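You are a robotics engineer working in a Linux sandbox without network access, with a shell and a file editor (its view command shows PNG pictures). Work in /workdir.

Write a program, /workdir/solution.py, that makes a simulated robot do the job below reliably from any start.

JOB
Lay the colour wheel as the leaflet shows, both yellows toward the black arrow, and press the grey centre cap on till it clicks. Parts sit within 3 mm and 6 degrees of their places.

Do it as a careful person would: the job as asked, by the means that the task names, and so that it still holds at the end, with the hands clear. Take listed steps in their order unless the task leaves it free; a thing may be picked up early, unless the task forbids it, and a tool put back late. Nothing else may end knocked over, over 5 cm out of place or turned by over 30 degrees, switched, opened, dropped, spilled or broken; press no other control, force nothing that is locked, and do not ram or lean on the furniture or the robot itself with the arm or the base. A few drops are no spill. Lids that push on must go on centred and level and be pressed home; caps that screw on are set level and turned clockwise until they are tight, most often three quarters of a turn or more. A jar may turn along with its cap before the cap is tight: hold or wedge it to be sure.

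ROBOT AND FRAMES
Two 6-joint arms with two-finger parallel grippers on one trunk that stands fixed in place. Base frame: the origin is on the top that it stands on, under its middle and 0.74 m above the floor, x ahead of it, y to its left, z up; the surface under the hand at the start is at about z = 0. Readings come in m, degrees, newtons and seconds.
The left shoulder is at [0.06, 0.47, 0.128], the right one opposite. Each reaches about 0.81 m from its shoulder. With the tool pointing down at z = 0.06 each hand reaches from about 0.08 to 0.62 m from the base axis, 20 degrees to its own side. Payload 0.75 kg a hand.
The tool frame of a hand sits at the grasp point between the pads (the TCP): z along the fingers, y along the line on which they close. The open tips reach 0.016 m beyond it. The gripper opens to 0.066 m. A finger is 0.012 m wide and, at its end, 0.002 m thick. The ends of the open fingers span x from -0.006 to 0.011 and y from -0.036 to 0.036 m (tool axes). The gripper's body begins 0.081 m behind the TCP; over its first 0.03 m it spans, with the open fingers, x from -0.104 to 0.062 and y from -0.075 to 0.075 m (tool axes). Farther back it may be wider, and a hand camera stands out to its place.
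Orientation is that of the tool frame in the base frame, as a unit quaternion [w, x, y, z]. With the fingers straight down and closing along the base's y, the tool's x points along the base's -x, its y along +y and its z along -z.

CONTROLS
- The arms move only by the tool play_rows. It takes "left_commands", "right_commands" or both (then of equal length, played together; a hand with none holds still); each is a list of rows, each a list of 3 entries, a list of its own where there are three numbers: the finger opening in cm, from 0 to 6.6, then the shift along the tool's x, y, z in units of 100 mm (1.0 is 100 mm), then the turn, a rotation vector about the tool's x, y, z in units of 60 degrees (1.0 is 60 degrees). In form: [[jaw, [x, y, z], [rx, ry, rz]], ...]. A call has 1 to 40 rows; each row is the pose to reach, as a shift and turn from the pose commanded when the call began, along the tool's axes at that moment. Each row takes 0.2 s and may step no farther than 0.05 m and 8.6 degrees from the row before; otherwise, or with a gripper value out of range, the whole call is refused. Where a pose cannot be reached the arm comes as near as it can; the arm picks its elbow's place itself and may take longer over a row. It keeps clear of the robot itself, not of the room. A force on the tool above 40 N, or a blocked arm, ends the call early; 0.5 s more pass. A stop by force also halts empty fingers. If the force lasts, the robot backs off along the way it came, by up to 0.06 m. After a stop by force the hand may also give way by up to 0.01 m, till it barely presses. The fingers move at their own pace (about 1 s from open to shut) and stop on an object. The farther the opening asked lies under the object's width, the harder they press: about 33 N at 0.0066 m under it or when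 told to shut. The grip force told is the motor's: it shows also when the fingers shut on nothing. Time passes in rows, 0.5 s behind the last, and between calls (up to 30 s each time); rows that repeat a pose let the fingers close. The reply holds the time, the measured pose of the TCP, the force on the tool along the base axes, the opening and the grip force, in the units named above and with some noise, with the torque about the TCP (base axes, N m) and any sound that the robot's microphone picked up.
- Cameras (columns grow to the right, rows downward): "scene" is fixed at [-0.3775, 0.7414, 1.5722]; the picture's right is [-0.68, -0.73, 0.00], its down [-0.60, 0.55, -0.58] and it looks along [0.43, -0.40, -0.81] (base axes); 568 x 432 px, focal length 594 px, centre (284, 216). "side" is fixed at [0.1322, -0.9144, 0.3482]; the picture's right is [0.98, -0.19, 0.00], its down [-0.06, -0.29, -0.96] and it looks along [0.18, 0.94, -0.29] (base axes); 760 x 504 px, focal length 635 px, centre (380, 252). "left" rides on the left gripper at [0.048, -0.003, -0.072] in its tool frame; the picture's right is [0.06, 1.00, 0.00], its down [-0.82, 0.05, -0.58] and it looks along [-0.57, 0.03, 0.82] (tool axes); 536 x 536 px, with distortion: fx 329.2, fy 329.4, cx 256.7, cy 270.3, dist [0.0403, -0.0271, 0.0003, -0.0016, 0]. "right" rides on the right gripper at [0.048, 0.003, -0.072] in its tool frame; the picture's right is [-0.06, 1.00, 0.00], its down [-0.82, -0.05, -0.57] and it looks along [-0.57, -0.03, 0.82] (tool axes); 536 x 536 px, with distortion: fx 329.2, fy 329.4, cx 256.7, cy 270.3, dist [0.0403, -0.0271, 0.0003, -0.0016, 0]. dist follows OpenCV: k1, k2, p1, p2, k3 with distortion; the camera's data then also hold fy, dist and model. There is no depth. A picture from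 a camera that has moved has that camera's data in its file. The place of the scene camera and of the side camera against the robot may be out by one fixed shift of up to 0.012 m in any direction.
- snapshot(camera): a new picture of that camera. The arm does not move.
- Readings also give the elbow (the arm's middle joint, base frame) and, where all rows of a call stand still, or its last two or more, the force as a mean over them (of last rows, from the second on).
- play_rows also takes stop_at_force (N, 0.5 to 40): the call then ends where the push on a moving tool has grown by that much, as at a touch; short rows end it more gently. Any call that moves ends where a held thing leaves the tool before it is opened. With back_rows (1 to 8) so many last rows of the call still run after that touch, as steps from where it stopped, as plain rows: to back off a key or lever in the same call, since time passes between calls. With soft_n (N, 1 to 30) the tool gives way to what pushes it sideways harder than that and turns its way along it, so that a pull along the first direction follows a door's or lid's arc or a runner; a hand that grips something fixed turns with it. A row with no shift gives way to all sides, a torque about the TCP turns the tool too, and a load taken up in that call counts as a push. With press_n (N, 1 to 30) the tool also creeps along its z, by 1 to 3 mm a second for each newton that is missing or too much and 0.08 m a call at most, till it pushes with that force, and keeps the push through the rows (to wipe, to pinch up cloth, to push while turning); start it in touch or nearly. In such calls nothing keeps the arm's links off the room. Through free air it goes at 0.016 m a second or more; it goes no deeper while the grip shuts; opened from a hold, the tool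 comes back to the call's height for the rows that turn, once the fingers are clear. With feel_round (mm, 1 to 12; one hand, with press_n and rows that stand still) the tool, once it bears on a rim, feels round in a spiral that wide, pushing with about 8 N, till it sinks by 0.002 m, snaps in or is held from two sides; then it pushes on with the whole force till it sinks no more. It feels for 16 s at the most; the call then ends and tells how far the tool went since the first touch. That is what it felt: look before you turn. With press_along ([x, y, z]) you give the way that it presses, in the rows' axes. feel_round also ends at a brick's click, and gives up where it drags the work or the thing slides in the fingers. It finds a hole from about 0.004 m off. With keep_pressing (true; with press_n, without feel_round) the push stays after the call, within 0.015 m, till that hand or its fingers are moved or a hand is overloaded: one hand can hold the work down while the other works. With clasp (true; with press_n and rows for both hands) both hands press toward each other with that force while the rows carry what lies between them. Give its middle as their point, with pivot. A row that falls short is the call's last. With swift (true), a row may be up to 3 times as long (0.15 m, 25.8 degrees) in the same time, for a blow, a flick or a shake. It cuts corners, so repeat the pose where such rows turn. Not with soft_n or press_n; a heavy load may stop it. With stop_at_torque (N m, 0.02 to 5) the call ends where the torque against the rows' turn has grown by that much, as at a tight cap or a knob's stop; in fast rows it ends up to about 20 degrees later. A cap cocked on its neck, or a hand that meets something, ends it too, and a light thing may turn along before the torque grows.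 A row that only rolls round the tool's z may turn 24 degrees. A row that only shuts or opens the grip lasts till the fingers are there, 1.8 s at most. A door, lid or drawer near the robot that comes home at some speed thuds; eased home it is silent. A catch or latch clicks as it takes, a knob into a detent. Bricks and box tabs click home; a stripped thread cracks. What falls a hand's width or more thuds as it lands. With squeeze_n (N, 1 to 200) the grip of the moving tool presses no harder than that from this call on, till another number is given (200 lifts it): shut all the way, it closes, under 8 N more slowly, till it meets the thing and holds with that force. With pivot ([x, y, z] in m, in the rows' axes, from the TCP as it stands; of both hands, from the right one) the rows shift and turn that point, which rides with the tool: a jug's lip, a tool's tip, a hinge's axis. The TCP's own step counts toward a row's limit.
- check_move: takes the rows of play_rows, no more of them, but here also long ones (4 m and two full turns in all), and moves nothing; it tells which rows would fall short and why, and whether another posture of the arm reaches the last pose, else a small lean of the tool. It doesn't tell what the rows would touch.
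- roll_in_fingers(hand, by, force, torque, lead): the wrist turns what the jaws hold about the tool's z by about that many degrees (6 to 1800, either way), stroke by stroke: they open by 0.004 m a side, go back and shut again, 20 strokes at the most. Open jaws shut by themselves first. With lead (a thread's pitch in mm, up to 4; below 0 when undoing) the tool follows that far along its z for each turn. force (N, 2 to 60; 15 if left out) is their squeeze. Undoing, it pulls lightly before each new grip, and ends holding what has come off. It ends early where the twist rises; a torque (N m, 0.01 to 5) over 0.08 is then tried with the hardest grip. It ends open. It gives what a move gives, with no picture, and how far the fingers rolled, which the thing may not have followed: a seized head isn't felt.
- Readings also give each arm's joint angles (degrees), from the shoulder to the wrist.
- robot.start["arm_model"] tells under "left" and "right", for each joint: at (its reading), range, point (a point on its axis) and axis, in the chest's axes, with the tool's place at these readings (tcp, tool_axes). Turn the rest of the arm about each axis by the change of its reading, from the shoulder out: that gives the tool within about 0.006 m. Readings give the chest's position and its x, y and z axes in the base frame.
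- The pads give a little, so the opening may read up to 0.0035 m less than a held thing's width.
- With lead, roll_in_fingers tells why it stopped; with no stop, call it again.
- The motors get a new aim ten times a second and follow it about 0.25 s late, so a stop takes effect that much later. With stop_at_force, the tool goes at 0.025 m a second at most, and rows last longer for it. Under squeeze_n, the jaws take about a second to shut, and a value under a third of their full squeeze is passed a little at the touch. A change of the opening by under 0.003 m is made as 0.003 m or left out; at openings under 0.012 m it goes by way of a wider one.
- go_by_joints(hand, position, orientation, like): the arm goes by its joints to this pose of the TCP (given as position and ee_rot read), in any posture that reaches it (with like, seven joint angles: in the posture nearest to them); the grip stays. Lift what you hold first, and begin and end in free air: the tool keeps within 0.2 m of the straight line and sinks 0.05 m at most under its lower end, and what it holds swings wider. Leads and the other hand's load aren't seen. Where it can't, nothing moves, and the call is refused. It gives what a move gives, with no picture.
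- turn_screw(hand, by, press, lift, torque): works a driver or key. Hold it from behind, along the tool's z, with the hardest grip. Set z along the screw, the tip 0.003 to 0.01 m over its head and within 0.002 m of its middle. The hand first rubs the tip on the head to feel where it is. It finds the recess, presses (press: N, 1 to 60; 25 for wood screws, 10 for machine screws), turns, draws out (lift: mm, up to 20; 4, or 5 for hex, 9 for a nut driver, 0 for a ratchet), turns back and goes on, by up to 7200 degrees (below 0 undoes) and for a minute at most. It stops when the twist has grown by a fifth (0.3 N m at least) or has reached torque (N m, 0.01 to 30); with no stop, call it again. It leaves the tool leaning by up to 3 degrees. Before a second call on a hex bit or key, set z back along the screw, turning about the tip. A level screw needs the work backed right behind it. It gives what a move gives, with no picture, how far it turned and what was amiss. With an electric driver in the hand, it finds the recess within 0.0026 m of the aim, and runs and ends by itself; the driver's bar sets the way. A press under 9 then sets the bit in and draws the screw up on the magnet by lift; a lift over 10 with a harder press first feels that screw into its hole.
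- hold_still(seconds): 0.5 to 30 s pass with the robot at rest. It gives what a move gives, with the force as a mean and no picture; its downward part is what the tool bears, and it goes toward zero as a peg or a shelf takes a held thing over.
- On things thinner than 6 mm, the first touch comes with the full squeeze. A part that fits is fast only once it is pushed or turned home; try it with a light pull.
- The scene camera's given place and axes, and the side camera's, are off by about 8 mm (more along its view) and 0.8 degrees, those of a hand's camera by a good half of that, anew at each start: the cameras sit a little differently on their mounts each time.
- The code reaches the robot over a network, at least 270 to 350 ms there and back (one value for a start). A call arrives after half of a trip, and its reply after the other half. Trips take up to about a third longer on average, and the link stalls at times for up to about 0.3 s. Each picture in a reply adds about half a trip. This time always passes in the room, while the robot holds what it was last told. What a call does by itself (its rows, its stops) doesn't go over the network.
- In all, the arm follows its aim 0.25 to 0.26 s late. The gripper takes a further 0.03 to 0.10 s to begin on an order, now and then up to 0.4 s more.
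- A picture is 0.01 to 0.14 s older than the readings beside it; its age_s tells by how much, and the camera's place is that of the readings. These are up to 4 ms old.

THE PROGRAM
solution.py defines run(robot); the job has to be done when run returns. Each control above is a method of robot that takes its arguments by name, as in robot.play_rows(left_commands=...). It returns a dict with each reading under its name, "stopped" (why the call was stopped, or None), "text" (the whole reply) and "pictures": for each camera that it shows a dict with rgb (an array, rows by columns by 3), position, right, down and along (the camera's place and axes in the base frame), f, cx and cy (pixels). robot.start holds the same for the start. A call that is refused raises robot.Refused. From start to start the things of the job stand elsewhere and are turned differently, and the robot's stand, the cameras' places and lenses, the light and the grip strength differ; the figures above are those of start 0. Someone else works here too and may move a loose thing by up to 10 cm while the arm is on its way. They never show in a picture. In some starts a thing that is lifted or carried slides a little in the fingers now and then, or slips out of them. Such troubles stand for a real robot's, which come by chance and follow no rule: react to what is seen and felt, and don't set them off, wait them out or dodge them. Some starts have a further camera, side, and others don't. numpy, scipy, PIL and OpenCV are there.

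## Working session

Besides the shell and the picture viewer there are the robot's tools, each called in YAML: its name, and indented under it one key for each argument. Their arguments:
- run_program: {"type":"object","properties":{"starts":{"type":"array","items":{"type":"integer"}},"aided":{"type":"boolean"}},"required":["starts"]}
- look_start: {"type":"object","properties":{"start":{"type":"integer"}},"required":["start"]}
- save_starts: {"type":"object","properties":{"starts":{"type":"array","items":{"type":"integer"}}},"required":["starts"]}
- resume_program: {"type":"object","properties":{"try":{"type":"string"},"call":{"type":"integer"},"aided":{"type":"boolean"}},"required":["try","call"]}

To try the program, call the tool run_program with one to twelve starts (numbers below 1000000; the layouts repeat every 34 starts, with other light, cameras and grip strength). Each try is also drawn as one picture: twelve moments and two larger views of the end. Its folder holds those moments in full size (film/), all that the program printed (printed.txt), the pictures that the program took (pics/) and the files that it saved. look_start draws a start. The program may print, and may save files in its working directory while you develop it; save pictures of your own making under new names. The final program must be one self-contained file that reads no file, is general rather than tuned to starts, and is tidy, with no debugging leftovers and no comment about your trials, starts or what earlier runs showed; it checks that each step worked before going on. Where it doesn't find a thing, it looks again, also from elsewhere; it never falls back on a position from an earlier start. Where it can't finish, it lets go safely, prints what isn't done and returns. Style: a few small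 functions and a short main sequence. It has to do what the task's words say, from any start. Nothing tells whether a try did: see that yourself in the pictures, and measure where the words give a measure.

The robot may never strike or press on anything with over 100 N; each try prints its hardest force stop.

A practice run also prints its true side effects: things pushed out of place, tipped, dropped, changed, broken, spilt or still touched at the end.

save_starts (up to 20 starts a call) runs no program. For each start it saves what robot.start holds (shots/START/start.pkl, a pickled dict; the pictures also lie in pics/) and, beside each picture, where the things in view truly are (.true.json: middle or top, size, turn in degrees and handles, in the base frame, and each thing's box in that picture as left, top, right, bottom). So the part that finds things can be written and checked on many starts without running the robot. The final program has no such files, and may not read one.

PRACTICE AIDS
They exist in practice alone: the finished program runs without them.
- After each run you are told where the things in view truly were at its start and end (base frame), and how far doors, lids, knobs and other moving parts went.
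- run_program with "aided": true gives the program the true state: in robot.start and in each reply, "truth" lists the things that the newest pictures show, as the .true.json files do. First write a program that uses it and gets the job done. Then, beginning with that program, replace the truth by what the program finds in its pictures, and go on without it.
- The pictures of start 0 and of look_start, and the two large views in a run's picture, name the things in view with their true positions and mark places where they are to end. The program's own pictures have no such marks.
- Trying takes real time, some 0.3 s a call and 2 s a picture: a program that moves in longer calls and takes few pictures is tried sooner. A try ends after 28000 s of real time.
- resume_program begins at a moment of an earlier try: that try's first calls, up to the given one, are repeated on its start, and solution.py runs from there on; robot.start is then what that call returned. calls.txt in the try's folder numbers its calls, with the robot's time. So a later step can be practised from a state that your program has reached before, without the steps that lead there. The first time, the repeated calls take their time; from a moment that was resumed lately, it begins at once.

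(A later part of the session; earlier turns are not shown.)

```bash
cd /workdir; cat src/a_geometry.py src/b_things.py src/c_camera.py src/d_arm.py
```

```text
"""Lay the colour wheel as the leaflet shows and press the centre cap on.

The arms first calibrate themselves on the board's pocket pattern. Every part is then found by its
outline, taken by its knob, dipped into its pocket with one corner first, and checked by the camera.
"""
from collections import namedtuple
from contextlib import suppress
from functools import cache, lru_cache
from itertools import accumulate, compress, count, cycle, islice, product

import cv2
import numpy as np
from scipy.optimize import linear_sum_assignment
from scipy.spatial.transform import Rotation

X, Y, Z = np.eye(3)


# ---------------------------------------------------------------- poses (4 x 4; metres, degrees)

def turn(axis, degrees):
    return pose(cv2.Rodrigues(np.asarray(axis) * np.radians(degrees))[0])


def pose(rotation=np.eye(3), position=(0, 0, 0)):
    T = np.eye(4)
    T[:3, :3], T[:3, 3] = rotation, position
    return T


def shift(x=0.0, y=0.0, z=0.0):
    return pose(position=(x, y, z))


def flat(x, y, yaw, z=0.0):
    return shift(x, y, z) @ turn(Z, yaw)


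def level(T, z):
    return flat(*T[:2, 3], yaw_of(T), z)


def inv(T):
    return pose(T[:3, :3].T, -T[:3, :3].T @ T[:3, 3])


def apply(T, points):
    return np.asarray(points) @ T[:3, :3].T + T[:3, 3]


def from_vector(v):
    return shift(*v[:3]) @ turn(v[3:], 1.0)


def to_vector(T):
    return np.r_[T[:3, 3], Rotation.from_matrix(T[:3, :3]).as_rotvec(degrees=True)]


def yaw_of(T):
    return np.degrees(np.arctan2(T[1, 0], T[0, 0]))


def tilt_of(T):
    return np.degrees(np.arccos(np.clip(T[2, 2], -1, 1)))


def wrap(degrees):
    return (degrees + 180) % 360 - 180


def unit(v):
    return v / (np.linalg.norm(v, axis=-1, keepdims=True) + 1e-12)


def distance(A, B):
    """Horizontal distance between two poses."""
    return np.linalg.norm(A[:2, 3] - B[:2, 3])


def slopes(function, x):
    return np.stack([(function(x + 0.05 * e) - function(x - 0.05 * e)) / 0.1 for e in np.eye(len(x))], 1)


def at_height(points, z):
    return np.c_[points, np.full(len(points), z)]


def polar(radius, degrees):
    a = np.radians(np.atleast_1d(degrees))
    return np.c_[np.cos(a), np.sin(a)] * np.reshape(radius, (-1, 1))


def outward(outline):
    """Unit normals of the sides of an anticlockwise outline."""
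    side = unit(np.roll(outline, -1, 0) - outline)
    return np.c_[side[:, 1], -side[:, 0]]


def inset(outline, by):
    after = outward(outline)
    before = np.roll(after, 1, 0)
    return outline - by * (after + before) / (1 + (after * before).sum(1, keepdims=True))


def edges_of(outline, z, step=0.002):
    """Evenly spread points on an outline at height z, each with the direction of its side."""
    edges = []
    for a, b in zip(at_height(outline, z), at_height(np.roll(outline, -1, 0), z)):
        n = max(1, round(np.linalg.norm(b - a) / step))
        edges.append(np.c_[a + np.outer(np.arange(1, n + 1) / (n + 1), b - a), np.tile(unit(b - a), (n, 1))])
    return np.vstack(edges)


def moved(T, edges):
    return np.c_[apply(T, edges[:, :3]), edges[:, 3:] @ T[:3, :3].T]


def facing(edges, eye):
    """Above zero for the edges of upright sides that are turned toward the eye."""
    return np.cross(unit(eye - edges[:, :3]), edges[:, 3:])[:, 2]


def prism(outline, low, high):
    return np.vstack([at_height(outline, low), at_height(outline, high)])


# ---------------------------------------------------------------- the kit

# The board's frame lies on its top, at the pin, with y toward the arrow.
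BOARD_HALF, BOARD_TOP, POCKET_DEPTH, PIN_TOP = 0.1352, 0.022, 0.006, 0.016
CAP_SEAT = 0.006
SQUARE = polar(BOARD_HALF * 2 ** 0.5, [45, 135, 225, 315])
PIN = prism(polar(0.003, range(0, 360, 45)), 0, PIN_TOP)
ARROW = np.array([[0, 0.1245, 0], [-0.002, 0.1235, 0], [0.002, 0.1235, 0], [0, 0.126, 0]])
KNOB = polar(0.00645, range(0, 360, 15))


class Shape:
    """A flat part with a knob. Its frame lies under the knob, with y away from the pin."""
    thick, height, width, grip, yaws = 0.010, 0.027, 0.013, 0.0195, range(0, 360, 6)
    slack = (0.002, 0.002, 1.5, 3)

    def __init__(self, cell, radius, leading):
        self.radius = radius
        self.outline, self.pocket = inset(cell, 0.0027) - [0, radius], inset(cell, 0.0022) - [0, radius]
        self.size = np.linalg.norm(self.outline, axis=1).max()
        self.top, self.foot = edges_of(self.outline, self.thick), edges_of(self.outline, 0)
        self.rim = edges_of(self.pocket, POCKET_DEPTH, 0.003)
        self.body, self.knob = prism(self.outline, 0, self.thick), prism(KNOB, self.thick, self.height)
        self.face = edges_of(inset(self.outline, 0.003), self.thick)[:, :3]
        ways = unit(self.pocket - self.outline)
        self.corners = [flat(*self.outline[i], np.degrees(np.arctan2(*ways[i, ::-1]))) for i in leading]

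    def solids(self, T):
        return [apply(T, self.body), apply(T, self.knob)]

    def edges(self, view, T):
        """The edges that the view can show of this shape at pose T."""
        eye = view.eye(T)
        side = facing(self.top, eye) * self.thick * view.lens["f"] / np.linalg.norm(eye)
        body = np.vstack([self.top[(side < 0.7) | (side > 3.5)], self.foot[side >= 0.7]])
        body = body[view.shows(apply(T, body[:, :3]), [apply(T, self.knob)])]
        knob = cylinder_edges(KNOB, self.thick, self.height - 0.0017, eye)
        return np.vstack([body, knob[view.shows(apply(T, knob[:, :3]))]])


class Cap:
    """The round centre cap with its bevelled top. Its frame lies in its underside."""
    thick, height, width, grip, yaws = 0.013, 0.016, 0.024, 0.009, [0]
    radius, size, slack = 0, width / 2, (0.002, 0.002, 2, 0.01)
    outline = polar(size, range(0, 360, 10))
    top, body = edges_of(outline, thick), prism(outline, 0, height)
    crown = edges_of(polar(0.009, range(0, 360, 10)), height)
    face = at_height(polar(0.005, range(0, 360, 20)), height)

    def solids(self, T):
        return [apply(T, self.body)]

    def edges(self, view, T):
        eye = view.eye(T)
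        edges = cylinder_edges(self.outline, 0, self.thick, eye)
        edges = np.vstack([edges, self.crown]) if np.linalg.norm(eye) < 0.2 else edges
        return edges[view.shows(apply(T, edges[:, :3]))]


def cylinder_edges(circle, low, high, eye):
    near, far = edges_of(circle, low), edges_of(circle, high)
    beside = unit(np.array([-eye[1], eye[0]])) * np.linalg.norm(circle[0])
    sides = [[*(s * beside), z, 0, 0, s] for s in (1, -1) for z in np.linspace(low, high, 7)[1:-1]]
    sides = sides if np.hypot(*eye[:2]) > 0.2 * eye[2] else []
    return np.vstack([near[facing(near, eye) > 0], far[facing(far, eye) < 0], *sides])


KITE = Shape(polar([0, 0.0386, 0.0772, 0.0386], [0, 30, 90, 150]), 0.0363, (1, 3))
TRIANGLE = Shape(polar(0.0772, [30, 90, 150]), 0.0555, (1,))
SEGMENT = Shape(polar([0.0793] + [0.1172] * 5 + [0.0793], [75, 75, 82.5, 90, 97.5, 105, 105]), 0.0915, (0, 1, 5, 6))
CAP = Cap()

# The leaflet's wheel, clockwise from the arrow: each colour's name and hue.
HUES = {"yellow": 53, "amber": 39, "orange": 23, "scarlet": 9, "red": -1, "magenta": -30, "violet": -78,
        "indigo": -116, "blue": -142, "teal": -180, "green": 134, "lime": 82}
RING = list(HUES)


class Part:
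    def __init__(self, colour, kind, shape, clockwise=0, sunk=POCKET_DEPTH):
        self.name, self.colour, self.shape = f"{colour} {kind}", colour, shape
        self.seat = turn(Z, -clockwise) @ shift(0, shape.radius, -sunk)
        self.pose, self.seated, self.setbacks = None, False, 0


def list_steps():
    """The leaflet's steps: the inner six, the ring of twelve, the cap."""
    kites = [Part(RING[i], "kite", KITE, 30 * i) for i in (0, 4, 8)]
    triangles = [Part(RING[i], "triangle", TRIANGLE, 30 * i) for i in (2, 6, 10)]
    ring = [Part(colour, "segment", SEGMENT, 30 * i) for i, colour in enumerate(RING)]
    return kites + triangles, ring, [Part("grey", "cap", CAP, sunk=-CAP_SEAT)]


# ---------------------------------------------------------------- pictures

class View:
    """A hand camera's picture, the place it was taken from and the pixels that the fingers hide."""

    def __init__(self, picture, place, fingers=()):
        self.lens, self.place = picture, place
        self.hidden = np.ones(picture["rgb"].shape[:2], np.uint8)
        self.hidden[3:-3, 3:-3] = 0
        for finger in fingers:
            self.hidden = self.blot(self.hidden, self.project(finger), 9)

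    @property
    @lru_cache(1)
    def rgb(self):
        return cv2.GaussianBlur(self.lens["rgb"].astype(np.float32), (0, 0), 0.8)

    @property
    @lru_cache(1)
    def pale(self):
        return self.rgb.min(2)

    @property
    @lru_cache(1)
    def contrast(self):
        """The picture in colours scaled so that wood grain and noise count for little."""
        steps = np.vstack([cv2.Sobel(self.rgb, -1, *d)[self.hidden == 0][::7] / 8 for d in ((1, 0), (0, 1))])
        for _ in range(3):
            W = np.linalg.inv(np.linalg.cholesky(steps.T @ steps / len(steps) + 0.15 * np.eye(3)))
            size = np.linalg.norm(steps @ W.T, axis=1)
            steps = steps[size <= np.percentile(size, 88)]
        return (self.rgb @ W.T).astype(np.float32)

    def project(self, points):
        P = apply(inv(self.place), points)
        x, y = (P[..., i] / np.maximum(P[..., 2], 1e-3) for i in (0, 1))
        k1, k2, p1, p2, _ = self.lens["dist"]
        r = np.minimum(x * x + y * y, 2.0)
        a, b = np.clip(x, -1.5, 1.5), np.clip(y, -1.5, 1.5)
        u = x * (1 + k1 * r + k2 * r * r) + 2 * p1 * a * b + p2 * (r + 2 * a * a)
        v = y * (1 + k1 * r + k2 * r * r) + 2 * p2 * a * b + p1 * (r + 2 * b * b)
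        pixels = np.stack([u * self.lens["f"] + self.lens["cx"], v * self.lens["fy"] + self.lens["cy"]], -1)
        return np.clip(pixels, -9000, 9000).astype(np.float32)

    @staticmethod
    def blot(mask, polygon, margin):
        corners = [np.round(polygon).astype(np.int32)]
        return cv2.polylines(cv2.fillPoly(mask.copy(), corners, 1), corners, True, 1, margin)

    def shows(self, points, solids=()):
        """Which points lie in the picture, clear of the fingers and of these convex solids."""
        mask = self.hidden
        for solid in solids:
            mask = self.blot(mask, cv2.convexHull(self.project(solid))[:, 0], 4)
        u, v = np.moveaxis(np.round(self.project(points)).astype(int), -1, 0)
        return mask[v.clip(0, mask.shape[0] - 1), u.clip(0, mask.shape[1] - 1)] == 0

    def eye(self, T):
        """The camera's position in the frame T."""
        return apply(inv(T), self.place[:3, 3])

    def colours(self, points):
        return sample(self.rgb, self.project(points)[None])[0]

    def from_above(self, image, T, half, pixel):
        """The xy plane of T drawn to scale (columns along x, rows along y), and where it is seen."""
        steps = np.arange(-round(half / pixel), round(half / pixel) + 1) * pixel
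        x, y = np.meshgrid(steps, steps)
        points = apply(T, np.dstack([x, y, 0 * x]))
        return sample(image, self.project(points)), self.shows(points)


def sample(image, pixels):
    pixels = np.ascontiguousarray(pixels, np.float32)
    return cv2.remap(image, pixels, None, cv2.INTER_LINEAR, borderMode=cv2.BORDER_REPLICATE)


def find_edges(view, image, edges, reach):
    """For edges (point, direction), the nearest clear step in the image within reach pixels.

    In a grey image the step has to go to dark on the edge's left. Gives the steps' pixels, the
    edges' normals in the picture and whether a step was found."""
    start = view.project(edges[:, :3]).astype(float)
    along = unit(view.project(edges[:, :3] + 5e-4 * edges[:, 3:]) - start)
    left = np.c_[along[:, 1], -along[:, 0]]
    s = np.arange(-reach - 1, reach + 1.01, 0.5)
    line = start[:, None] + left[:, None] * s[:, None]
    profile = sum(sample(image, line + k * along[:, None]) for k in (-1.5, 0, 1.5)) / 3
    step = profile[:, :-2] - profile[:, 2:]
    step = np.linalg.norm(step, axis=2) if image.ndim == 3 else step
    before, here, after, s = step[:, :-2], step[:, 1:-1], step[:, 2:], s[2:-2]
    merit = np.where((here >= before) & (here >= after), here, 0) * np.exp(-0.7 * (s / reach) ** 2)
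    best = np.arange(len(start)), merit.argmax(1)
    bend = np.minimum(before[best] - 2 * here[best] + after[best], -1e-6)
    offset = s[best[1]] + np.clip(0.25 * (before[best] - after[best]) / bend, -0.5, 0.5)
    return start + left * offset[:, None], left, merit[best] > 2.5


def fit(view, image, guess, model, leeway, reaches=(6, 4, 2.5, 1.5)):
    """The pose near the guess that lays a model's edges on the picture's, and the share that fits.

    model(T) gives the edges to be seen at pose T. leeway holds how far the guess may be off:
    sideways and in height (m), in tilt and in yaw (degrees)."""
    scale = np.repeat(leeway, (2, 1, 2, 1))
    change, share = np.zeros(6), 0.0
    for reach in reaches:
        T = guess @ from_vector(change * scale)
        edges = model(T)
        if len(edges) < 12:
            return guess, 0.0
        steps, normals, found = find_edges(view, image, moved(T, edges), reach)

        def misses(c):
            return ((view.project(apply(guess @ from_vector(c * scale), edges[:, :3])) - steps) * normals).sum(1)

        J = slopes(misses, change)
        for _ in range(5):
            miss = misses(change)
            weight = found / (1 + (4 * miss / reach) ** 2) ** 2 / (0.4 + reach / 3) ** 2
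            change -= np.linalg.solve(J.T @ (J * weight[:, None]) + np.eye(6), J.T @ (weight * miss) + change)
        share = np.mean(found & (abs(misses(change)) < 0.8))
    return guess @ from_vector(change * scale), share


def best_fit(view, image, guess, model, leeway):
    """The best of a fit from close by and of fits from farther off."""
    best = guess, 0.0
    for first in (3, 1, 0):
        found = fit(view, image, guess, model, leeway, (12, 7, 4, 2.5, 2, 1.5)[first:])
        best = found if found[1] > best[1] else best
        if best[1] > 0.93:
            break
    return best


# ---------------------------------------------------------------- the arms

UPPER_ARM, FOREARM, HAND = 0.3059, 0.3, 0.1997
LOWEST, HIGHEST = np.array([-170, -88, 16, -170, 15, -171]), np.array([170, 79, 162, 170, 122, 171])
OPEN = 0.066
# One finger's outline as the hand camera sees it (tool frame, y from its pad).
FINGER = np.array([[18, 100, -30], [18, 22, -30], [9, 1.5, 16], [9, 0, 16], [-1, 0, 16], [-27, 7, -55],
                   [-27, 100, -55]]) / 1000
# How far an arm may differ from its readings: joint zeros, bending, its base, its camera's mount.
ARM_LEEWAY = np.r_[1.5, 1.5, 1.5, 3, 3, 3, 1, 1, 1, [0.006] * 3, 0.4, 0.4, 0.01, 0.004, 0.004, 0.006, [0.5] * 3]
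STIFFNESS = np.radians([63, 220, 320, 50, 115, 7])
QUIVER = np.array([[0.35, 0, 0, 0, 0, 0.3], [0, 0, 0, 0, 0.55, 0], [-0.35, 0, 0, 0, 0, -0.3], [0, 0, 0, 0, -0.55, 0]])
DITHER = np.array([0.65, 2.0, -1.45, 0.7, -0.8, 0.7])


class Stopped(Exception):
    """A move ended before its last row."""


def forward(q):
    elbow = turn(Z, q[0]) @ turn(Y, q[1]) @ shift(z=UPPER_ARM) @ turn(Y, q[2])
    return elbow @ shift(z=FOREARM) @ turn(Z, q[3]) @ turn(Y, q[4]) @ turn(Z, q[5]) @ shift(z=HAND)


def inverse(T):
    """Joint angles for a tool pose in the shoulder's frame; out of reach, the arm is stretched."""
    wrist = T[:3, 3] - HAND * T[:3, 2]
    elbow = np.arccos(np.clip((wrist @ wrist - UPPER_ARM ** 2 - FOREARM ** 2) / (2 * UPPER_ARM * FOREARM), -1, 1))
    shoulder = (np.arctan2(np.hypot(*wrist[:2]), wrist[2])
                - np.arctan2(FOREARM * np.sin(elbow), UPPER_ARM + FOREARM * np.cos(elbow)))
    q = np.degrees([np.arctan2(wrist[1], wrist[0]), shoulder, elbow])
    W = turn(Y, -q[1] - q[2]) @ turn(Z, -q[0]) @ T
    return np.r_[q, np.degrees([np.arctan2(W[1, 2], W[0, 2]), np.arccos(W[2, 2]), np.arctan2(W[2, 1], -W[2, 0])])]


def short_steps(a, b):
    """Joint angles on the way from a to b, each near enough to the last for one row."""
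    for n in count(int(abs(b - a).max() / 8) + 1):
        way = np.linspace(a, b, n + 1)
        steps = np.array([to_vector(inv(forward(p)) @ forward(q)) for p, q in zip(way, way[1:])])
        if np.linalg.norm(steps[:, :3], axis=1).max() < 0.04 and np.linalg.norm(steps[:, 3:], axis=1).max() < 8:
            return way[1:]


def loads(q):
    """The weight on the shoulder, elbow and wrist, as shares of the most they bear."""
    upper, fore, hand = np.sin(np.radians([q[1], q[1] + q[2], q[1] + q[2] + q[4]]))
    return np.array([0.55 * upper + 0.35 * fore + 0.1 * hand, 0.75 * fore + 0.25 * hand, hand])


def droop(q):
    """By how much the soft joints hang below their command."""
    shoulder, elbow, _ = loads(q)
    return np.array([0, 1.5 * shoulder, 0.55 * elbow, 0, 0, 0])


def friction(q):
    """By how much the moving joints trail their command."""
    return np.array([0.2, 0.3 + 0.7 * loads(q)[0], 0.35, 0.15, 0.3, 0.15])


def drawn_in(q, share):
    """A posture so far on the way to one with the hand high, upright and near the shoulder."""
    return q + share * (np.array([q[0], 5, 88, 0, 87, q[5]]) - q)


def down(x, y, z, yaw, lean=0.0):
    """A tool pose with the fingers down; a lean swings their tips toward the camera's side."""
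    return flat(x, y, yaw, z) @ turn(Y, 180 + lean)


def camera_pose(picture):
    axes = np.stack([picture["right"], picture["down"], picture["along"]], 1)
    return pose(Rotation.from_matrix(axes).as_matrix(), picture["position"])


def fingers(tool, gap):
    return [apply(tool, (FINGER + [0, gap / 2, 0]) * [1, side, 1]) for side in (1, -1)]


class Arm:
    """One arm. Joint angles are those of its readings; poses are true ones, once it is calibrated."""

    def __init__(self, robot, hand):
        self.robot, self.hand, self.side = robot, hand, 1 if hand == "left" else -1
        self.shoulder = shift(0.06, 0.47 * self.side, 0.128)
        self.errors, self.trim, self.jaw = np.zeros(len(ARM_LEEWAY)), np.zeros(6), OPEN
        self.heard = ""
        self.read(robot.start)
        self.mount = inv(self.shoulder @ forward(self.q)) @ camera_pose(robot.start["pictures"][hand])
        self.take_command()

    def bent(self, q, errors):
        bending = errors[6:9] * loads(q)
        return errors[:6] + [0, bending[0], bending[1], 0, bending[2], 0]

    def tool(self, q=None, errors=None):
        q, errors = self.q if q is None else q, self.errors if errors is None else errors
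        return self.shoulder @ from_vector(errors[9:15]) @ forward(q + self.bent(q, errors))

    def camera(self, errors=None):
        """The camera's pose in the tool's frame."""
        return self.mount @ from_vector((self.errors if errors is None else errors)[15:])

    def joints(self, T):
        q = inverse(inv(self.shoulder @ from_vector(self.errors[9:15])) @ T)
        q = q - self.bent(q - self.errors[:6], self.errors)
        return q

    def reaches(self, T):
        q = self.joints(T)
        return bool(np.all((q > LOWEST) & (q < HIGHEST)))

    def read(self, reply):
        w, x, y, z = reply[self.hand + "_ee_rot"]
        self.q = inverse(inv(self.shoulder) @ pose(Rotation.from_quat([x, y, z, w]).as_matrix(),
                                                   reply[self.hand + "_position"]))
        self.gap, self.reply = reply[self.hand + "_finger_gap"], reply
        self.heard += "".join(line for line in reply["text"].splitlines() if line.startswith("heard"))

    def take_command(self):
        """Rows count from the pose last commanded: make that a known one, where the arm now is."""
        self.command = self.q - droop(self.q)
        T = self.shoulder @ forward(self.command)
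        x, y, z, w = Rotation.from_matrix(T[:3, :3]).as_quat()
        with suppress(self.robot.Refused):
            self.read(self.robot.go_by_joints(hand=self.hand, position=T[:3, 3].tolist(), orientation=[w, x, y, z],
                                              like=self.reply[self.hand + "_joint angles"]))

    def play(self, path, **options):
        """Go through these joint angles, a row each, or more rows where the step is long."""
        aims = [self.command] + [q - droop(q) + self.trim for q in path]
        rows = [q for a, b in zip(aims, aims[1:]) for q in short_steps(a, b)]
        for i in range(0, len(rows), 22):
            steps = [to_vector(inv(forward(self.command)) @ forward(q)) for q in rows[i:i + 22]]
            commands = [[self.jaw * 100, (v[:3] * 10).tolist(), (v[3:] / 60).tolist()] for v in steps]
            self.read(self.robot.play_rows(**{self.hand + "_commands": commands}, **options))
            self.command = rows[i:i + 22][-1]
            if self.reply["stopped"] or "out of reach" in self.reply["text"]:
                reason = self.reply["stopped"] or "out of reach"
                log('STOP', reason, [l for l in self.reply["text"].split("\n") if not l.startswith(("left", "right", "chest", "time")) or "reach" in l], self.q, rows[i:i + 22][-1])
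                self.take_command()
                raise Stopped(reason)

    def settle(self, T, within=0.002, tries=4):
        """Go to a pose; a fading dither frees the joints from their friction."""
        q = self.joints(T)
        for _ in range(tries):
            self.play([q + DITHER * (-1) ** (k + 1) * (1 - k / 11) for k in range(12)])
            self.trim = np.clip(self.trim + 0.6 * (q - self.q), -1, 1)
            miss = self.tool()[:3, 3] - T[:3, 3]
            if np.linalg.norm(miss * [1, 1, 0.4]) < within:
                return

    def slide(self, T, step=0.006):
        """Go straight to a pose nearby, each joint led by its friction."""
        start = self.tool()
        way = to_vector(inv(start) @ T)
        rows = int(max(np.linalg.norm(way[:3]) / step, np.linalg.norm(way[3:]) / 3)) + 2
        path = np.array([self.joints(start @ from_vector(way * share)) for share in np.linspace(0, 1, rows)])
        lead = friction(self.q) * np.clip(np.diff(path, axis=0) * rows / 0.2, -1, 1)
        self.play([*path[1:] + lead, path[-1] + lead[-1], path[-1]])

    def pushing(self, T, held, force):
        """The joint command that has a held thing, at pose T, push with a force (N)."""
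        q = self.joints(T @ inv(held))
        levers = np.degrees(slopes(lambda q: (self.tool(q) @ held)[:3, 3], q))
        return q + force @ levers / STIFFNESS

    def wriggle(self, path, sinking):
        """Go along a path in touch with something; the base and the wrist quiver against the friction."""
        lead = friction(self.q) * np.clip(np.diff([self.q, *path], axis=0) / 0.03, -1, 1)
        lead[:, 1] = sinking * friction(self.q)[1]
        self.play([*path + lead + [QUIVER[k % 4] for k in range(len(path))], path[-1]])

    def set_jaw(self, opening):
        self.jaw = opening
        self.play([self.command + droop(self.q) - self.trim] * 2)

    def look(self):
        picture = self.robot.snapshot(camera=self.hand)["pictures"][self.hand]
        self.q = inverse(inv(self.shoulder) @ camera_pose(picture) @ inv(self.mount))
        return View(picture, self.tool() @ self.camera(), fingers(self.tool(), self.gap))

    def around(self, heading, radius, z, lean=0.0):
        """A pose at a heading (outward from straight ahead) and distance from the shoulder."""
        x, y = self.shoulder[:2, 3] + polar(radius, heading * self.side)[0]
        return down(x, y, z, heading * self.side, lean)

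    def swing(self, T):
        """Go to a pose by the joints and come to rest."""
        self.play([self.joints(T)] * 3)

    def rise(self):
        """From low over the table, draw the hand up and in."""
        if self.tool()[2, 3] < 0.15:
            self.play([drawn_in(self.q, 0.7)])

    def park(self):
        self.swing(self.around(30, 0.28, 0.3, 15))
```

```bash
cd /workdir; cat src/e_board.py src/f_finding.py src/g_table.py src/h_planning.py
```

```text
# ---------------------------------------------------------------- the board and the calibration

BOARD_LEEWAY = (0.003, 0.001, 0.3, 1)


class Board:
    def __init__(self, parts):
        self.parts, self.pose = parts, None

    def edges(self, view, T, solids=()):
        """Edges from the pale top to something darker: its sides, the pockets, the parts in them."""
        eye, seated = view.eye(T), [p for p in self.parts if p.seated]
        rims, tops = [edges_of(SQUARE[::-1], 0, 0.005)], [np.zeros((0, 6))]
        for part in self.parts:
            rim, top = moved(part.seat, part.shape.rim), moved(part.seat, part.shape.top[::2])
            rims.append(rim[facing(rim, eye) > 0.1] if part.seated else rim)
            tops.append(top[(facing(top, eye) < 0) & part.seated])
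        rims, tops = np.vstack(rims), np.vstack(tops)
        solids = [*solids, apply(T, PIN)] + [apply(T @ p.seat, p.shape.knob) for p in seated]
        above = [apply(T @ p.seat, at_height(inset(p.shape.outline, 0.001), p.shape.thick)) for p in seated]
        return np.vstack([rims[view.shows(apply(T, rims[:, :3]), solids + above)],
                          tops[view.shows(apply(T, tops[:, :3]), solids)]])

    def refine(self, view, T, share, solids=()):
        """Between seated parts the top lies in shadow; there a poor fit is bettered by the colours."""
        if share > 0.65 or not any(part.seated for part in self.parts):
            return T, share
        found = fit(view, view.contrast, T, lambda T: self.edges(view, T, solids), BOARD_LEEWAY, (2.5, 1.5))
        return found if found[1] > share else (T, share)

    def follow(self, view, solids):
        """The board's pose, if it has moved little, and the share of its edges that fit."""
        T, share = best_fit(view, view.pale, self.pose, lambda T: self.edges(view, T, solids), BOARD_LEEWAY)
        return self.refine(view, T, share, solids)

    def pattern(self, yaw, pixel):
        """The pockets as a template, dark on pale."""
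        half = round(0.128 / pixel)
        image = np.ones((2 * half + 1,) * 2, np.float32)
        for part in self.parts:
            corners = apply(turn(Z, yaw) @ part.seat, at_height(part.shape.pocket, 0))[:, :2] / pixel + half
            cv2.fillPoly(image, [np.round(corners * 16).astype(np.int32)], 0, cv2.LINE_8, 4)
        image -= cv2.GaussianBlur(image, (0, 0), 4)
        return image / np.linalg.norm(image)

    def search(self, view, guess, reach, yaws, scales=(1.0,)):
        """Match the pockets' pattern within reach of the guess, then fit all edges to the picture."""
        pixel, best = 0.002, (-np.inf, guess)
        for scale in scales:
            image, seen = view.from_above(view.pale, guess, (0.128 + reach) * scale, pixel * scale)
            image, seen = np.log(image + 20), seen.astype(np.float32)
            image = (image - cv2.GaussianBlur(image * seen, (0, 0), 4) / (cv2.GaussianBlur(seen, (0, 0), 4) + 1e-3)) * seen
            for yaw in yaws:
                scores = cv2.matchTemplate(image, self.pattern(yaw, pixel), cv2.TM_CCORR)
                _, score, _, at = cv2.minMaxLoc(scores)
                if score > best[0]:
                    T = guess @ flat(*(np.array(at) - (len(scores) - 1) / 2) * pixel * scale, yaw)
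                    T[:3, 3] += (T[:3, 3] - view.place[:3, 3]) * (1 / scale - 1)
                    best = score, T
        T, share = fit(view, view.pale, best[1], lambda T: self.edges(view, T), (0.01, 0.01, 5, 5), (8, 6, 4, 3, 2, 1.5))
        return self.refine(view, T, share)


def find_board(arm, board):
    """Find the pockets; their pattern tells the board's turn up to a third of a circle."""
    for x, y, yaw in ((0.24, 0, 0), (0.25, 0.1, -15), (0.2, -0.05, 0), (0.33, 0.15, -30), (0.15, 0.15, 0)):
        arm.swing(down(x, y * arm.side, 0.27, yaw * arm.side, 5))
        view = arm.look()
        T, share = board.search(view, flat(x + 0.12, 0, 0, BOARD_TOP), 0.24, range(0, 120, 3), (0.93, 1, 1.07))
        if share > 0.5:
            board.pose = T
            return True
    return False


def board_viewpoints(arm, board, number):
    """Reachable places to see the board from, as unlike one another as can be, in a short round."""
    toward = unit((arm.shoulder[:3, 3] - board.pose[:3, 3]) * [1, 1, 0])
    choices = []
    for yaw, lean, roll, far in product(range(0, 360, 20), (-12, 8, 28), (-18, 0, 18), (0.11, 0.2)):
        T = down(0, 0, 0, yaw, lean) @ turn(X, roll)
        T[:3, 3] = board.pose[:3, 3] + 0.04 * toward - far * (T[:3, :3] @ unit(np.array([-0.45, 0, 0.9])))
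        if arm.reaches(T) and arm.joints(T)[2] > 35 and T[2, 3] > 0.105 and T[0, 3] < board.pose[0, 3] + 0.03:
            choices.append(arm.joints(T))
    chosen = [arm.q]
    while choices and len(chosen) <= number:
        gaps = np.linalg.norm((np.array(choices)[:, None] - chosen) * [3, 3, 2, 3, 3, 1], axis=2).min(1)
        chosen.append(choices.pop(gaps.argmax()))
    return sorted(chosen[1:], key=lambda q: q[5])


def fingertips(views):
    """Inner columns and top rows of the open fingers: the two patches that stay dark in all views."""
    bright = np.percentile([view.rgb[..., 0].copy() for view in views], 80, axis=0)
    dark = cv2.morphologyEx((bright < 0.45 * np.median(bright[:150])).astype(np.uint8), cv2.MORPH_OPEN, np.ones((3, 3)))
    boxes = cv2.connectedComponentsWithStats(dark)[2][1:].tolist()
    left, right = sorted(sorted(boxes, key=lambda box: -box[4])[:2])
    return np.array([left[0] + left[2], right[0], left[1], right[1]]) - 0.5


def solve_errors(arm, board, sightings, tips, board_known):
    """Fit the arm's errors and the board's place to sightings (joint angles, board in the camera)."""
    start, probe = flat(*board.pose[:2, 3], yaw_of(board.pose), BOARD_TOP), sightings[0][2]

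    def place(x):
        return start @ flat(x[0] / 100, x[1] / 100, x[2])

    def misses(x):
        errors = x[3:] * ARM_LEEWAY
        camera = arm.camera(errors)
        found = [to_vector(inv(arm.tool(q, errors)) @ place(x) @ inv(camera @ seen)) / np.repeat([4e-4, 0.08], 3)
                 for q, seen, _ in sightings] + [x[3:], x[:3] * (30 if board_known else 0.1)]
        if tips is not None:
            right, left = (probe.project(finger) for finger in fingers(probe.place @ inv(camera), OPEN))
            found.append(([left[4, 0], right[4, 0], left[3, 1], right[3, 1]] - tips) / 1.5)
        return np.concatenate(found)

    x = np.r_[0, 0, 0, arm.errors / ARM_LEEWAY]
    for _ in range(5):
        miss, weight = misses(x), np.ones(len(misses(x)))
        weight[:6 * len(sightings)] = (1 + miss[:6 * len(sightings)] ** 2 / 9) ** -0.5
        x -= np.linalg.lstsq(slopes(misses, x) * weight[:, None], miss * weight, rcond=None)[0]
    arm.errors, board.pose = x[3:] * ARM_LEEWAY, place(x)


def calibrate(arm, board, board_known):
    """Learn where the arm and its camera truly are from many views of the board."""
    sightings, views = [], []
    for q in board_viewpoints(arm, board, 12):
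        arm.play([q])
        arm.settle(arm.tool(q), tries=1)
        views.append(arm.look())
        T, share = board.search(views[-1], board.pose, 0.06, range(-9, 10, 3), (0.88, 0.94, 1, 1.06, 1.12))
        if share > 0.5:
            sightings.append((arm.q, inv(views[-1].place) @ T, views[-1]))
            solve_errors(arm, board, sightings, None, board_known)
    if len(sightings) < 5:
        return None
    solve_errors(arm, board, sightings, fingertips(views), board_known)
    return sightings


def turn_to_arrow(board, sightings):
    """Of the three turns that fit the pockets, take the one with the black arrow ahead."""
    def darkness(third):
        shades = []
        for _, seen, view in sightings:
            T = view.place @ seen @ turn(Z, third)
            arrow, beside = apply(T, ARROW), apply(T, ARROW + [0.035, 0, 0])
            if view.shows(np.vstack([arrow, beside])).all():
                shades.append(1 - view.colours(arrow).mean() / view.colours(beside).mean())
        return np.median(shades) if shades else 0.25

    board.pose = board.pose @ turn(Z, max((0, 120, 240), key=darkness))


# ---------------------------------------------------------------- finding the parts

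Sighting = namedtuple("Sighting", "shape pose weight doubts")
PIXEL = 0.002


def edge_field(view, plane, half):
    """For each place on a plane, the doubled direction of the edge there, if there is one."""
    image, seen = view.from_above(view.contrast, plane, half, PIXEL / 2)
    image = cv2.GaussianBlur(image, (0, 0), 1)
    gx, gy = (cv2.Sobel(image, -1, *d) / 8 for d in ((1, 0), (0, 1)))
    xx, yy, xy = (gx * gx).sum(2), (gy * gy).sum(2), (gx * gy).sum(2)
    field = np.dstack([yy - xx, -2 * xy]) * (seen / (xx + yy + 9))[..., None]
    return np.ascontiguousarray(cv2.GaussianBlur(field, (0, 0), 1)[::2, ::2], np.float32)


def outline_matches(field, shape, yaws, least, number):
    """The best few places (x, y from the field's middle, yaw, score) for the shape's top outline."""
    half = int(shape.size / PIXEL) + 1
    padded, scores = np.pad(field, ((half, half), (half, half), (0, 0))), []
    for yaw in yaws:
        edges, template = moved(turn(Z, yaw), shape.top), np.zeros((2 * half + 1, 2 * half + 1, 2), np.float32)
        column, row = (np.round(edges[:, :2] / PIXEL).astype(int) + half).T
        np.add.at(template, (row, column), np.c_[edges[:, 3] ** 2 - edges[:, 4] ** 2, 2 * edges[:, 3] * edges[:, 4]])
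        scores.append(cv2.matchTemplate(padded, template, cv2.TM_CCORR) / len(edges))
    scores = np.array(scores)
    best = scores.max(0)
    peaks = np.argwhere((best == cv2.dilate(best, np.ones((7, 7)))) & (best > least))
    peaks = sorted(peaks.tolist(), key=lambda at: -best[tuple(at)])[:number]
    middle = (len(field) - 1) / 2
    return [((c - middle) * PIXEL, (r - middle) * PIXEL, yaws[scores[:, r, c].argmax()], best[r, c]) for r, c in peaks]


@cache
def printed(word):
    """A segment's label as it is printed, in pixels of half a millimetre."""
    ink = cv2.putText(np.zeros((140, 700), np.uint8), word.upper(), (10, 100), cv2.FONT_HERSHEY_SIMPLEX, 3, 255, 10)
    x, y, w, h = cv2.boundingRect(ink)
    across = min(39, round(9.5 * w / h))
    up = round(0.88 * across * h / w)
    ink = cv2.resize(ink[y:y + h, x:x + w], (2 * across + 1, 2 * up + 1), interpolation=cv2.INTER_AREA)
    ink = cv2.GaussianBlur(np.pad(ink.astype(np.float32), ((12 - up,), (43 - across,))), (0, 0), 1.6)
    return -ink if word in ("yellow", "amber", "orange", "lime") else ink


def read_label(view, T):
    """How much the label of the segment at pose T looks like each colour's name."""
    x, y = np.meshgrid(0.0004 + np.arange(43, -44, -1) / 2000, 0.014 + np.arange(-12, 13) / 2000)
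    points = apply(T, np.dstack([x, y, 0 * x + SEGMENT.thick]))
    seen = view.shows(points, [apply(T, SEGMENT.knob)])

    def letters(image):
        image = image - image[seen].sum() / max(1, seen.sum())
        return unit((image - 0.7 * (image * seen).mean(1, keepdims=True))[seen])

    label = letters(sample(view.rgb.mean(2), view.project(points)))
    return {word: seen.mean() * (label @ letters(printed(word))) for word in RING}


def doubts_about(view, shape, T):
    """For each colour, how much speaks against it; None if no such thing lies at pose T."""
    points = apply(T, shape.face)
    colours = view.colours(points)[view.shows(points)]
    if len(colours) < 0.3 * len(points):
        return None
    r, g, b = face = np.median(colours, 0)
    if np.mean(np.linalg.norm(colours - face, axis=1) < 0.16 * np.linalg.norm(face)) < 0.5:
        return None
    if shape is CAP:
        grey = np.ptp(face) < 0.25 * face.max() and 0.3 < face.max() / np.median(view.rgb[:200, :, 0]) < 1.1
        return {"grey": 0.0} if grey else None
    knob = apply(T, [[0, 0, shape.height]])
    if view.shows(knob)[0] and np.linalg.norm(view.colours(knob) - face) < 25:
        return None
    hue, clipped = np.degrees(np.arctan2(3 ** 0.5 * (g - b), 2 * r - g - b)), face.max() > 248
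    label = read_label(view, T) if shape is SEGMENT else dict.fromkeys(RING, 0)
    slack = {colour: (16 if clipped else 9) if -10 < HUES[colour] < 60 else 18 for colour in RING}
    return {colour: min(12, (wrap(hue - HUES[colour]) / slack[colour]) ** 2) + 8 * (max(label.values()) - label[colour])
            for colour in RING}


def has_knob(view, sighting):
    """An empty pocket has a part's outline, but no knob."""
    def knob(T):
        return cylinder_edges(KNOB, Shape.thick, Shape.height - 0.0017, view.eye(T))

    return sighting.shape is CAP or fit(view, view.contrast, sighting.pose, knob, (0.001, 0.001, 1, 1), (3, 1.5))[1] > 0.6


def sightings_in(view, shapes, around, reach, yaws=None, leeway=(0.005, 0.004, 0.7, 5), least=0.5):
    """Things of these shapes that lie within reach of a pose, in its plane."""
    found, fields = [], {}
    for shape in shapes:
        if shape.thick not in fields:
            fields[shape.thick] = edge_field(view, around @ shift(z=shape.thick), reach + max(s.size for s in shapes))
        matches = outline_matches(fields[shape.thick], shape, yaws or shape.yaws, least, 4 + int(40 * reach))
        for x, y, yaw, score in matches:
            T = around @ flat(x, y, yaw)
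            if max(abs(x), abs(y)) > reach or doubts_about(view, shape, T) is None:
                continue
            pixels = 0.0016 * view.lens["f"] / np.linalg.norm(view.eye(T))
            T, share = fit(view, view.contrast, T, lambda T: shape.edges(view, T), leeway, (1 + 2 * pixels, 1 + pixels, 2, 1.5))
            doubts = doubts_about(view, shape, T)
            if share > 0.5 and doubts:
                found.append(Sighting(shape, T, score * share, doubts))
    return found


# ---------------------------------------------------------------- the table as a whole

LEAFLET_HALF, LEAFLET_HEIGHT, LEAFLET_LEAN = 0.21, 0.3, 28
SURVEY = ([(heading, 0.44, 0.27, 8) for heading in (-62, -43, -24, -5, 14)]
          + [(heading, 0.33, 0.28, 12) for heading in (18, -8, -34, -60, -86)]
          + [(heading, 0.23, 0.27, 18) for heading in (-95, -60, -25, 10)])


def column(x, y, radius, height):
    return np.vstack([at_height(polar(radius, range(0, 360, 15)) + [x, y], z) for z in np.arange(0, height, 0.02)])


class Table:
    """All that is known of the scene."""

    def __init__(self, robot):
        self.steps = list_steps()
        self.parts = sum(self.steps, [])
        self.board = Board(self.parts[:-1])
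        self.arms = [Arm(robot, hand) for hand in ("left", "right")]
        self.leaflet, self.grip, self.working = None, None, list(self.arms)
        bases = [column(*arm.shoulder[:2, 3], *size) for arm in self.arms for size in ((0.1, 0.03), (0.075, 0.2))]
        self.obstacles = np.vstack([column(0, 0, 0.055, 0.13), *bases])

    def use(self, arm):
        """Have the other arm wait out of the way."""
        for other in self.working:
            if other is not arm:
                other.rise()
                other.park()
        self.working = [arm]

    def find_leaflet(self, views):
        """The leaflet leans back behind the board; its foot is a white line on the table."""
        middle, pixel, white, seen = shift(*self.board.pose[:2, 3] + [0.21, 0]), 0.004, 0, 0
        for view in views:
            image, shown = view.from_above(view.pale / (view.rgb.max(2) + 1), middle, 0.36, pixel)
            white, seen = white + ((image > 0.7) - 0.5) * shown, seen + shown

        def match(yaw):
            strip = np.zeros((121, 121), np.float32)
            for front, beyond, value in ((-0.016, 0.02, -1), (0, 0, 1.5)):
                corners = np.c_[[front, 0.012, 0.012, front], np.array([-1, -1, 1, 1]) * (LEAFLET_HALF + beyond)]
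                corners = apply(turn(Z, yaw), at_height(corners, 0))[:, :2] / pixel + 60
                cv2.fillPoly(strip, [np.round(corners).astype(np.int32)], value)
            _, score, _, at = cv2.minMaxLoc(cv2.matchTemplate(np.float32(white / (seen + 1)), strip, cv2.TM_CCORR))
            return score, *(np.array(at) - 30) * pixel, yaw

        self.leaflet = middle @ flat(*max(map(match, range(-30, 31, 2)))[1:])
        sheet = list(product([0], np.linspace(-1, 1, 29) * LEAFLET_HALF, np.linspace(0, LEAFLET_HEIGHT, 21)))
        self.obstacles = np.vstack([self.obstacles, apply(self.leaflet @ turn(Y, LEAFLET_LEAN), sheet)])

    def behind_leaflet(self, view, T):
        corners = list(product([0], [-LEAFLET_HALF, LEAFLET_HALF], [0.004, LEAFLET_HEIGHT]))
        sheet = apply(self.leaflet @ turn(Y, LEAFLET_LEAN + 5), corners)
        return apply(inv(self.leaflet), T[:3, 3])[0] > 0 and not view.shows(T[None, :3, 3], [sheet])[0]

    def over_board(self, T):
        return abs(apply(inv(self.board.pose), T[:3, 3])[:2]).max() < BOARD_HALF

    def loose(self):
        return [part for part in self.parts if not part.seated]

    def on_table(self, view):
        """The loose things that a view shows on the table top."""
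        ahead = view.place[:3, 3] - view.place[:3, 2] * view.place[2, 3] / view.place[2, 2]
        shapes = list(dict.fromkeys(part.shape for part in self.loose()))
        return [s for s in sightings_in(view, shapes, shift(*ahead[:2]), 0.25)
                if not self.over_board(s.pose) and not self.behind_leaflet(view, s.pose)]

    def on_board(self, view, shape):
        """The loose things of this shape that a view shows on the board."""
        taken = [self.board.pose @ part.seat for part in self.parts if part.seated]
        found = sightings_in(view, [shape], self.board.pose, BOARD_HALF + 0.02, leeway=(0.005, 0.008, 8, 5), least=0.4)
        return [s for s in found if all(np.linalg.norm((s.pose - T)[:3, 3]) > 0.012 for T in taken) and has_knob(view, s)]

    def identify(self, sightings):
        """Merge the sightings and give each loose part the thing that suits it best."""
        groups, parts = [], self.loose()
        for s in sorted(sightings, key=lambda s: -s.weight):
            group = next((g for g in groups if distance(g[0].pose, s.pose) < 0.022), None)
            if group is None:
                groups.append([s])
            elif group[0].shape is s.shape:
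                group.append(s)

        def merit(part, group):
            if group[0].shape is not part.shape:
                return 0
            weights = [s.weight for s in group]
            doubt = np.average([s.doubts[part.colour] for s in group], weights=weights)
            expected = part.pose is not None and distance(part.pose, group[0].pose) < 0.015
            return max(0, 8 * max(weights) + min(2, sum(weights)) + 2 * expected - 1 - doubt)

        merits = np.array([[merit(part, group) for group in groups] for part in parts])
        for i, j in zip(*linear_sum_assignment(merits, maximize=True)):
            if merits[i, j] > 0:
                parts[i].pose = groups[j][0].pose

    def look_around(self, arm, aside=0, near=None):
        """Views of all that lies within the arm's reach, or of what lies near a pose."""
        self.use(arm)
        places, views = [arm.around(*place) @ turn(Z, aside) for place in SURVEY], []
        if near is not None:
            places = sorted(places, key=lambda T: distance(T @ shift(-0.04), near))[:5]
        arm.rise()
        for T in filter(arm.reaches, places):
            arm.swing(T)
            views.append(arm.look())
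        return views


# ---------------------------------------------------------------- planning

GRASP_YAWS, GRASP_LEANS = range(0, 360, 15), (0, 8, -8, 16, -16, 24, -24)
PAD = shift(0.003, 0, 0.010)
CARRY = 0.06
# Boxes that hold the fingers, their roots and the gripper's body (tool frame).
HAND_LOW = np.array([[-15, -45, -30], [-30, -75, -81], [-104, -75, -200]]) / 1000
HAND_HIGH = np.array([[15, 45, 16], [30, 75, -30], [75, 75, -75]]) / 1000
BODY_CORNERS = np.array(list(product([-0.104, 0.062], [-0.075, 0.075], [-0.081])))

Move = namedtuple("Move", "arm grasp goal final")


def clearance(tool, obstacles):
    points = apply(inv(tool), obstacles)[:, None]
    return np.linalg.norm(np.maximum(HAND_LOW - points, points - HAND_HIGH).clip(0), axis=2).min()


def grasp_of(shape, yaw, lean):
    """The tool's pose in the frame of the thing that it holds."""
    return down(0, 0, shape.grip, yaw, lean) @ inv(PAD)


def raised(T):
    """A thing's pose at the height where it passes over all others."""
    return shift(z=CARRY - T[2, 3]) @ T


def strain(arm, tool, hover, obstacles):
    """How awkward it is to work at a pose and to hover over it: near the joints' ends or an obstacle."""
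    q = np.array([arm.joints(tool), arm.joints(hover)])
    spare = np.minimum(q - LOWEST, HIGHEST - q).min(0)
    if not spare.min() > 2:
        return np.inf
    room = clearance(tool, obstacles)
    return (max(0, 25 - spare[2]) / 7) ** 2 + max(0, 10 - spare.min()) + max(0, 0.025 - room) ** 2 * 4e4


def grasp_costs(table, shape, T):
    """The cost of each grasp (arm, yaw, lean) of a shape at pose T."""
    costs = np.full((2, len(GRASP_YAWS), len(GRASP_LEANS)), np.inf)
    near = table.obstacles[np.linalg.norm(table.obstacles[:, :2] - T[:2, 3], axis=1).argsort()[:300]]
    for a, i, j in np.ndindex(costs.shape):
        arm, lean = table.arms[a], GRASP_LEANS[j]
        if distance(arm.shoulder, T) < 0.7:
            grasp = grasp_of(shape, GRASP_YAWS[i], lean)
            costs[a, i, j] = (strain(arm, T @ grasp, raised(T) @ grasp, near)
                              + (lean / (16 if lean > 0 else 10)) ** 2 + distance(arm.shoulder, T))
    return costs


def every_way_round(T, costs):
    return [(T @ turn(Z, yaw), np.roll(costs, -i, 1)) for i, yaw in enumerate(GRASP_YAWS)]


def room_at(table, part, T):
    """How far the part at pose T would lie from everything else on the table."""
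    outline = apply(T, part.shape.top[::3, :3])
    others = [apply(p.pose, p.shape.top[::3, :3]) for p in table.loose() if p is not part and p.pose is not None]
    others = np.vstack([*others, table.obstacles[table.obstacles[:, 2] < 0.01]])
    off_board = (abs(apply(inv(table.board.pose), outline)[:, :2]) - BOARD_HALF).max(1).min()
    return min(off_board, np.linalg.norm(outline[:, None, :2] - others[:, :2], axis=2).min())


def resting_places(table, part):
    """Free places on the table to lay the part for a new grasp, with the costs of their grasps."""
    spots = [shift(x, y) for x in np.arange(0.08, 0.42, 0.02) for y in np.arange(-0.36, 0.37, 0.02)]
    spots = [T for T in spots if min(distance(T, arm.shoulder) for arm in table.arms) > 0.22]
    chosen, places = [], []
    for T in sorted(spots, key=lambda T: max(distance(T, arm.shoulder) for arm in table.arms)):
        if len(chosen) < 14 and all(distance(T, other) > 0.035 for other in chosen) and not table.over_board(T):
            free = [room_at(table, part, T @ turn(Z, yaw)) > 0.012 for yaw in GRASP_YAWS]
            if any(free):
                chosen.append(T)
                places += compress(every_way_round(T, grasp_costs(table, part.shape, T)), free)
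    return places


def plan(table, part):
    """The best next move of a part: into its seat, or to where it can be grasped better."""
    seat = table.board.pose @ part.seat
    here = grasp_costs(table, part.shape, part.pose)
    here += np.random.default_rng(part.setbacks).uniform(0, min(3, part.setbacks), here.shape)
    seats = every_way_round(seat, grasp_costs(table, part.shape, seat))[:None if part.shape is CAP else 1]
    at_seat = 2 * np.min([costs for _, costs in seats], 0)
    options = [(here + 2 * costs, T, True) for T, costs in seats]
    if (here + at_seat).min() > at_seat.min() + 7:
        options += [(here + costs + (costs + at_seat).min() + 5, T, False) for T, costs in resting_places(table, part)]
    costs, goal, final = min(options, key=lambda option: option[0].min())
    a, i, j = np.unravel_index(costs.argmin(), costs.shape)
    if np.isfinite(costs.min()):
        return Move(table.arms[a], grasp_of(part.shape, GRASP_YAWS[i], GRASP_LEANS[j]), goal, final)
    return None
```

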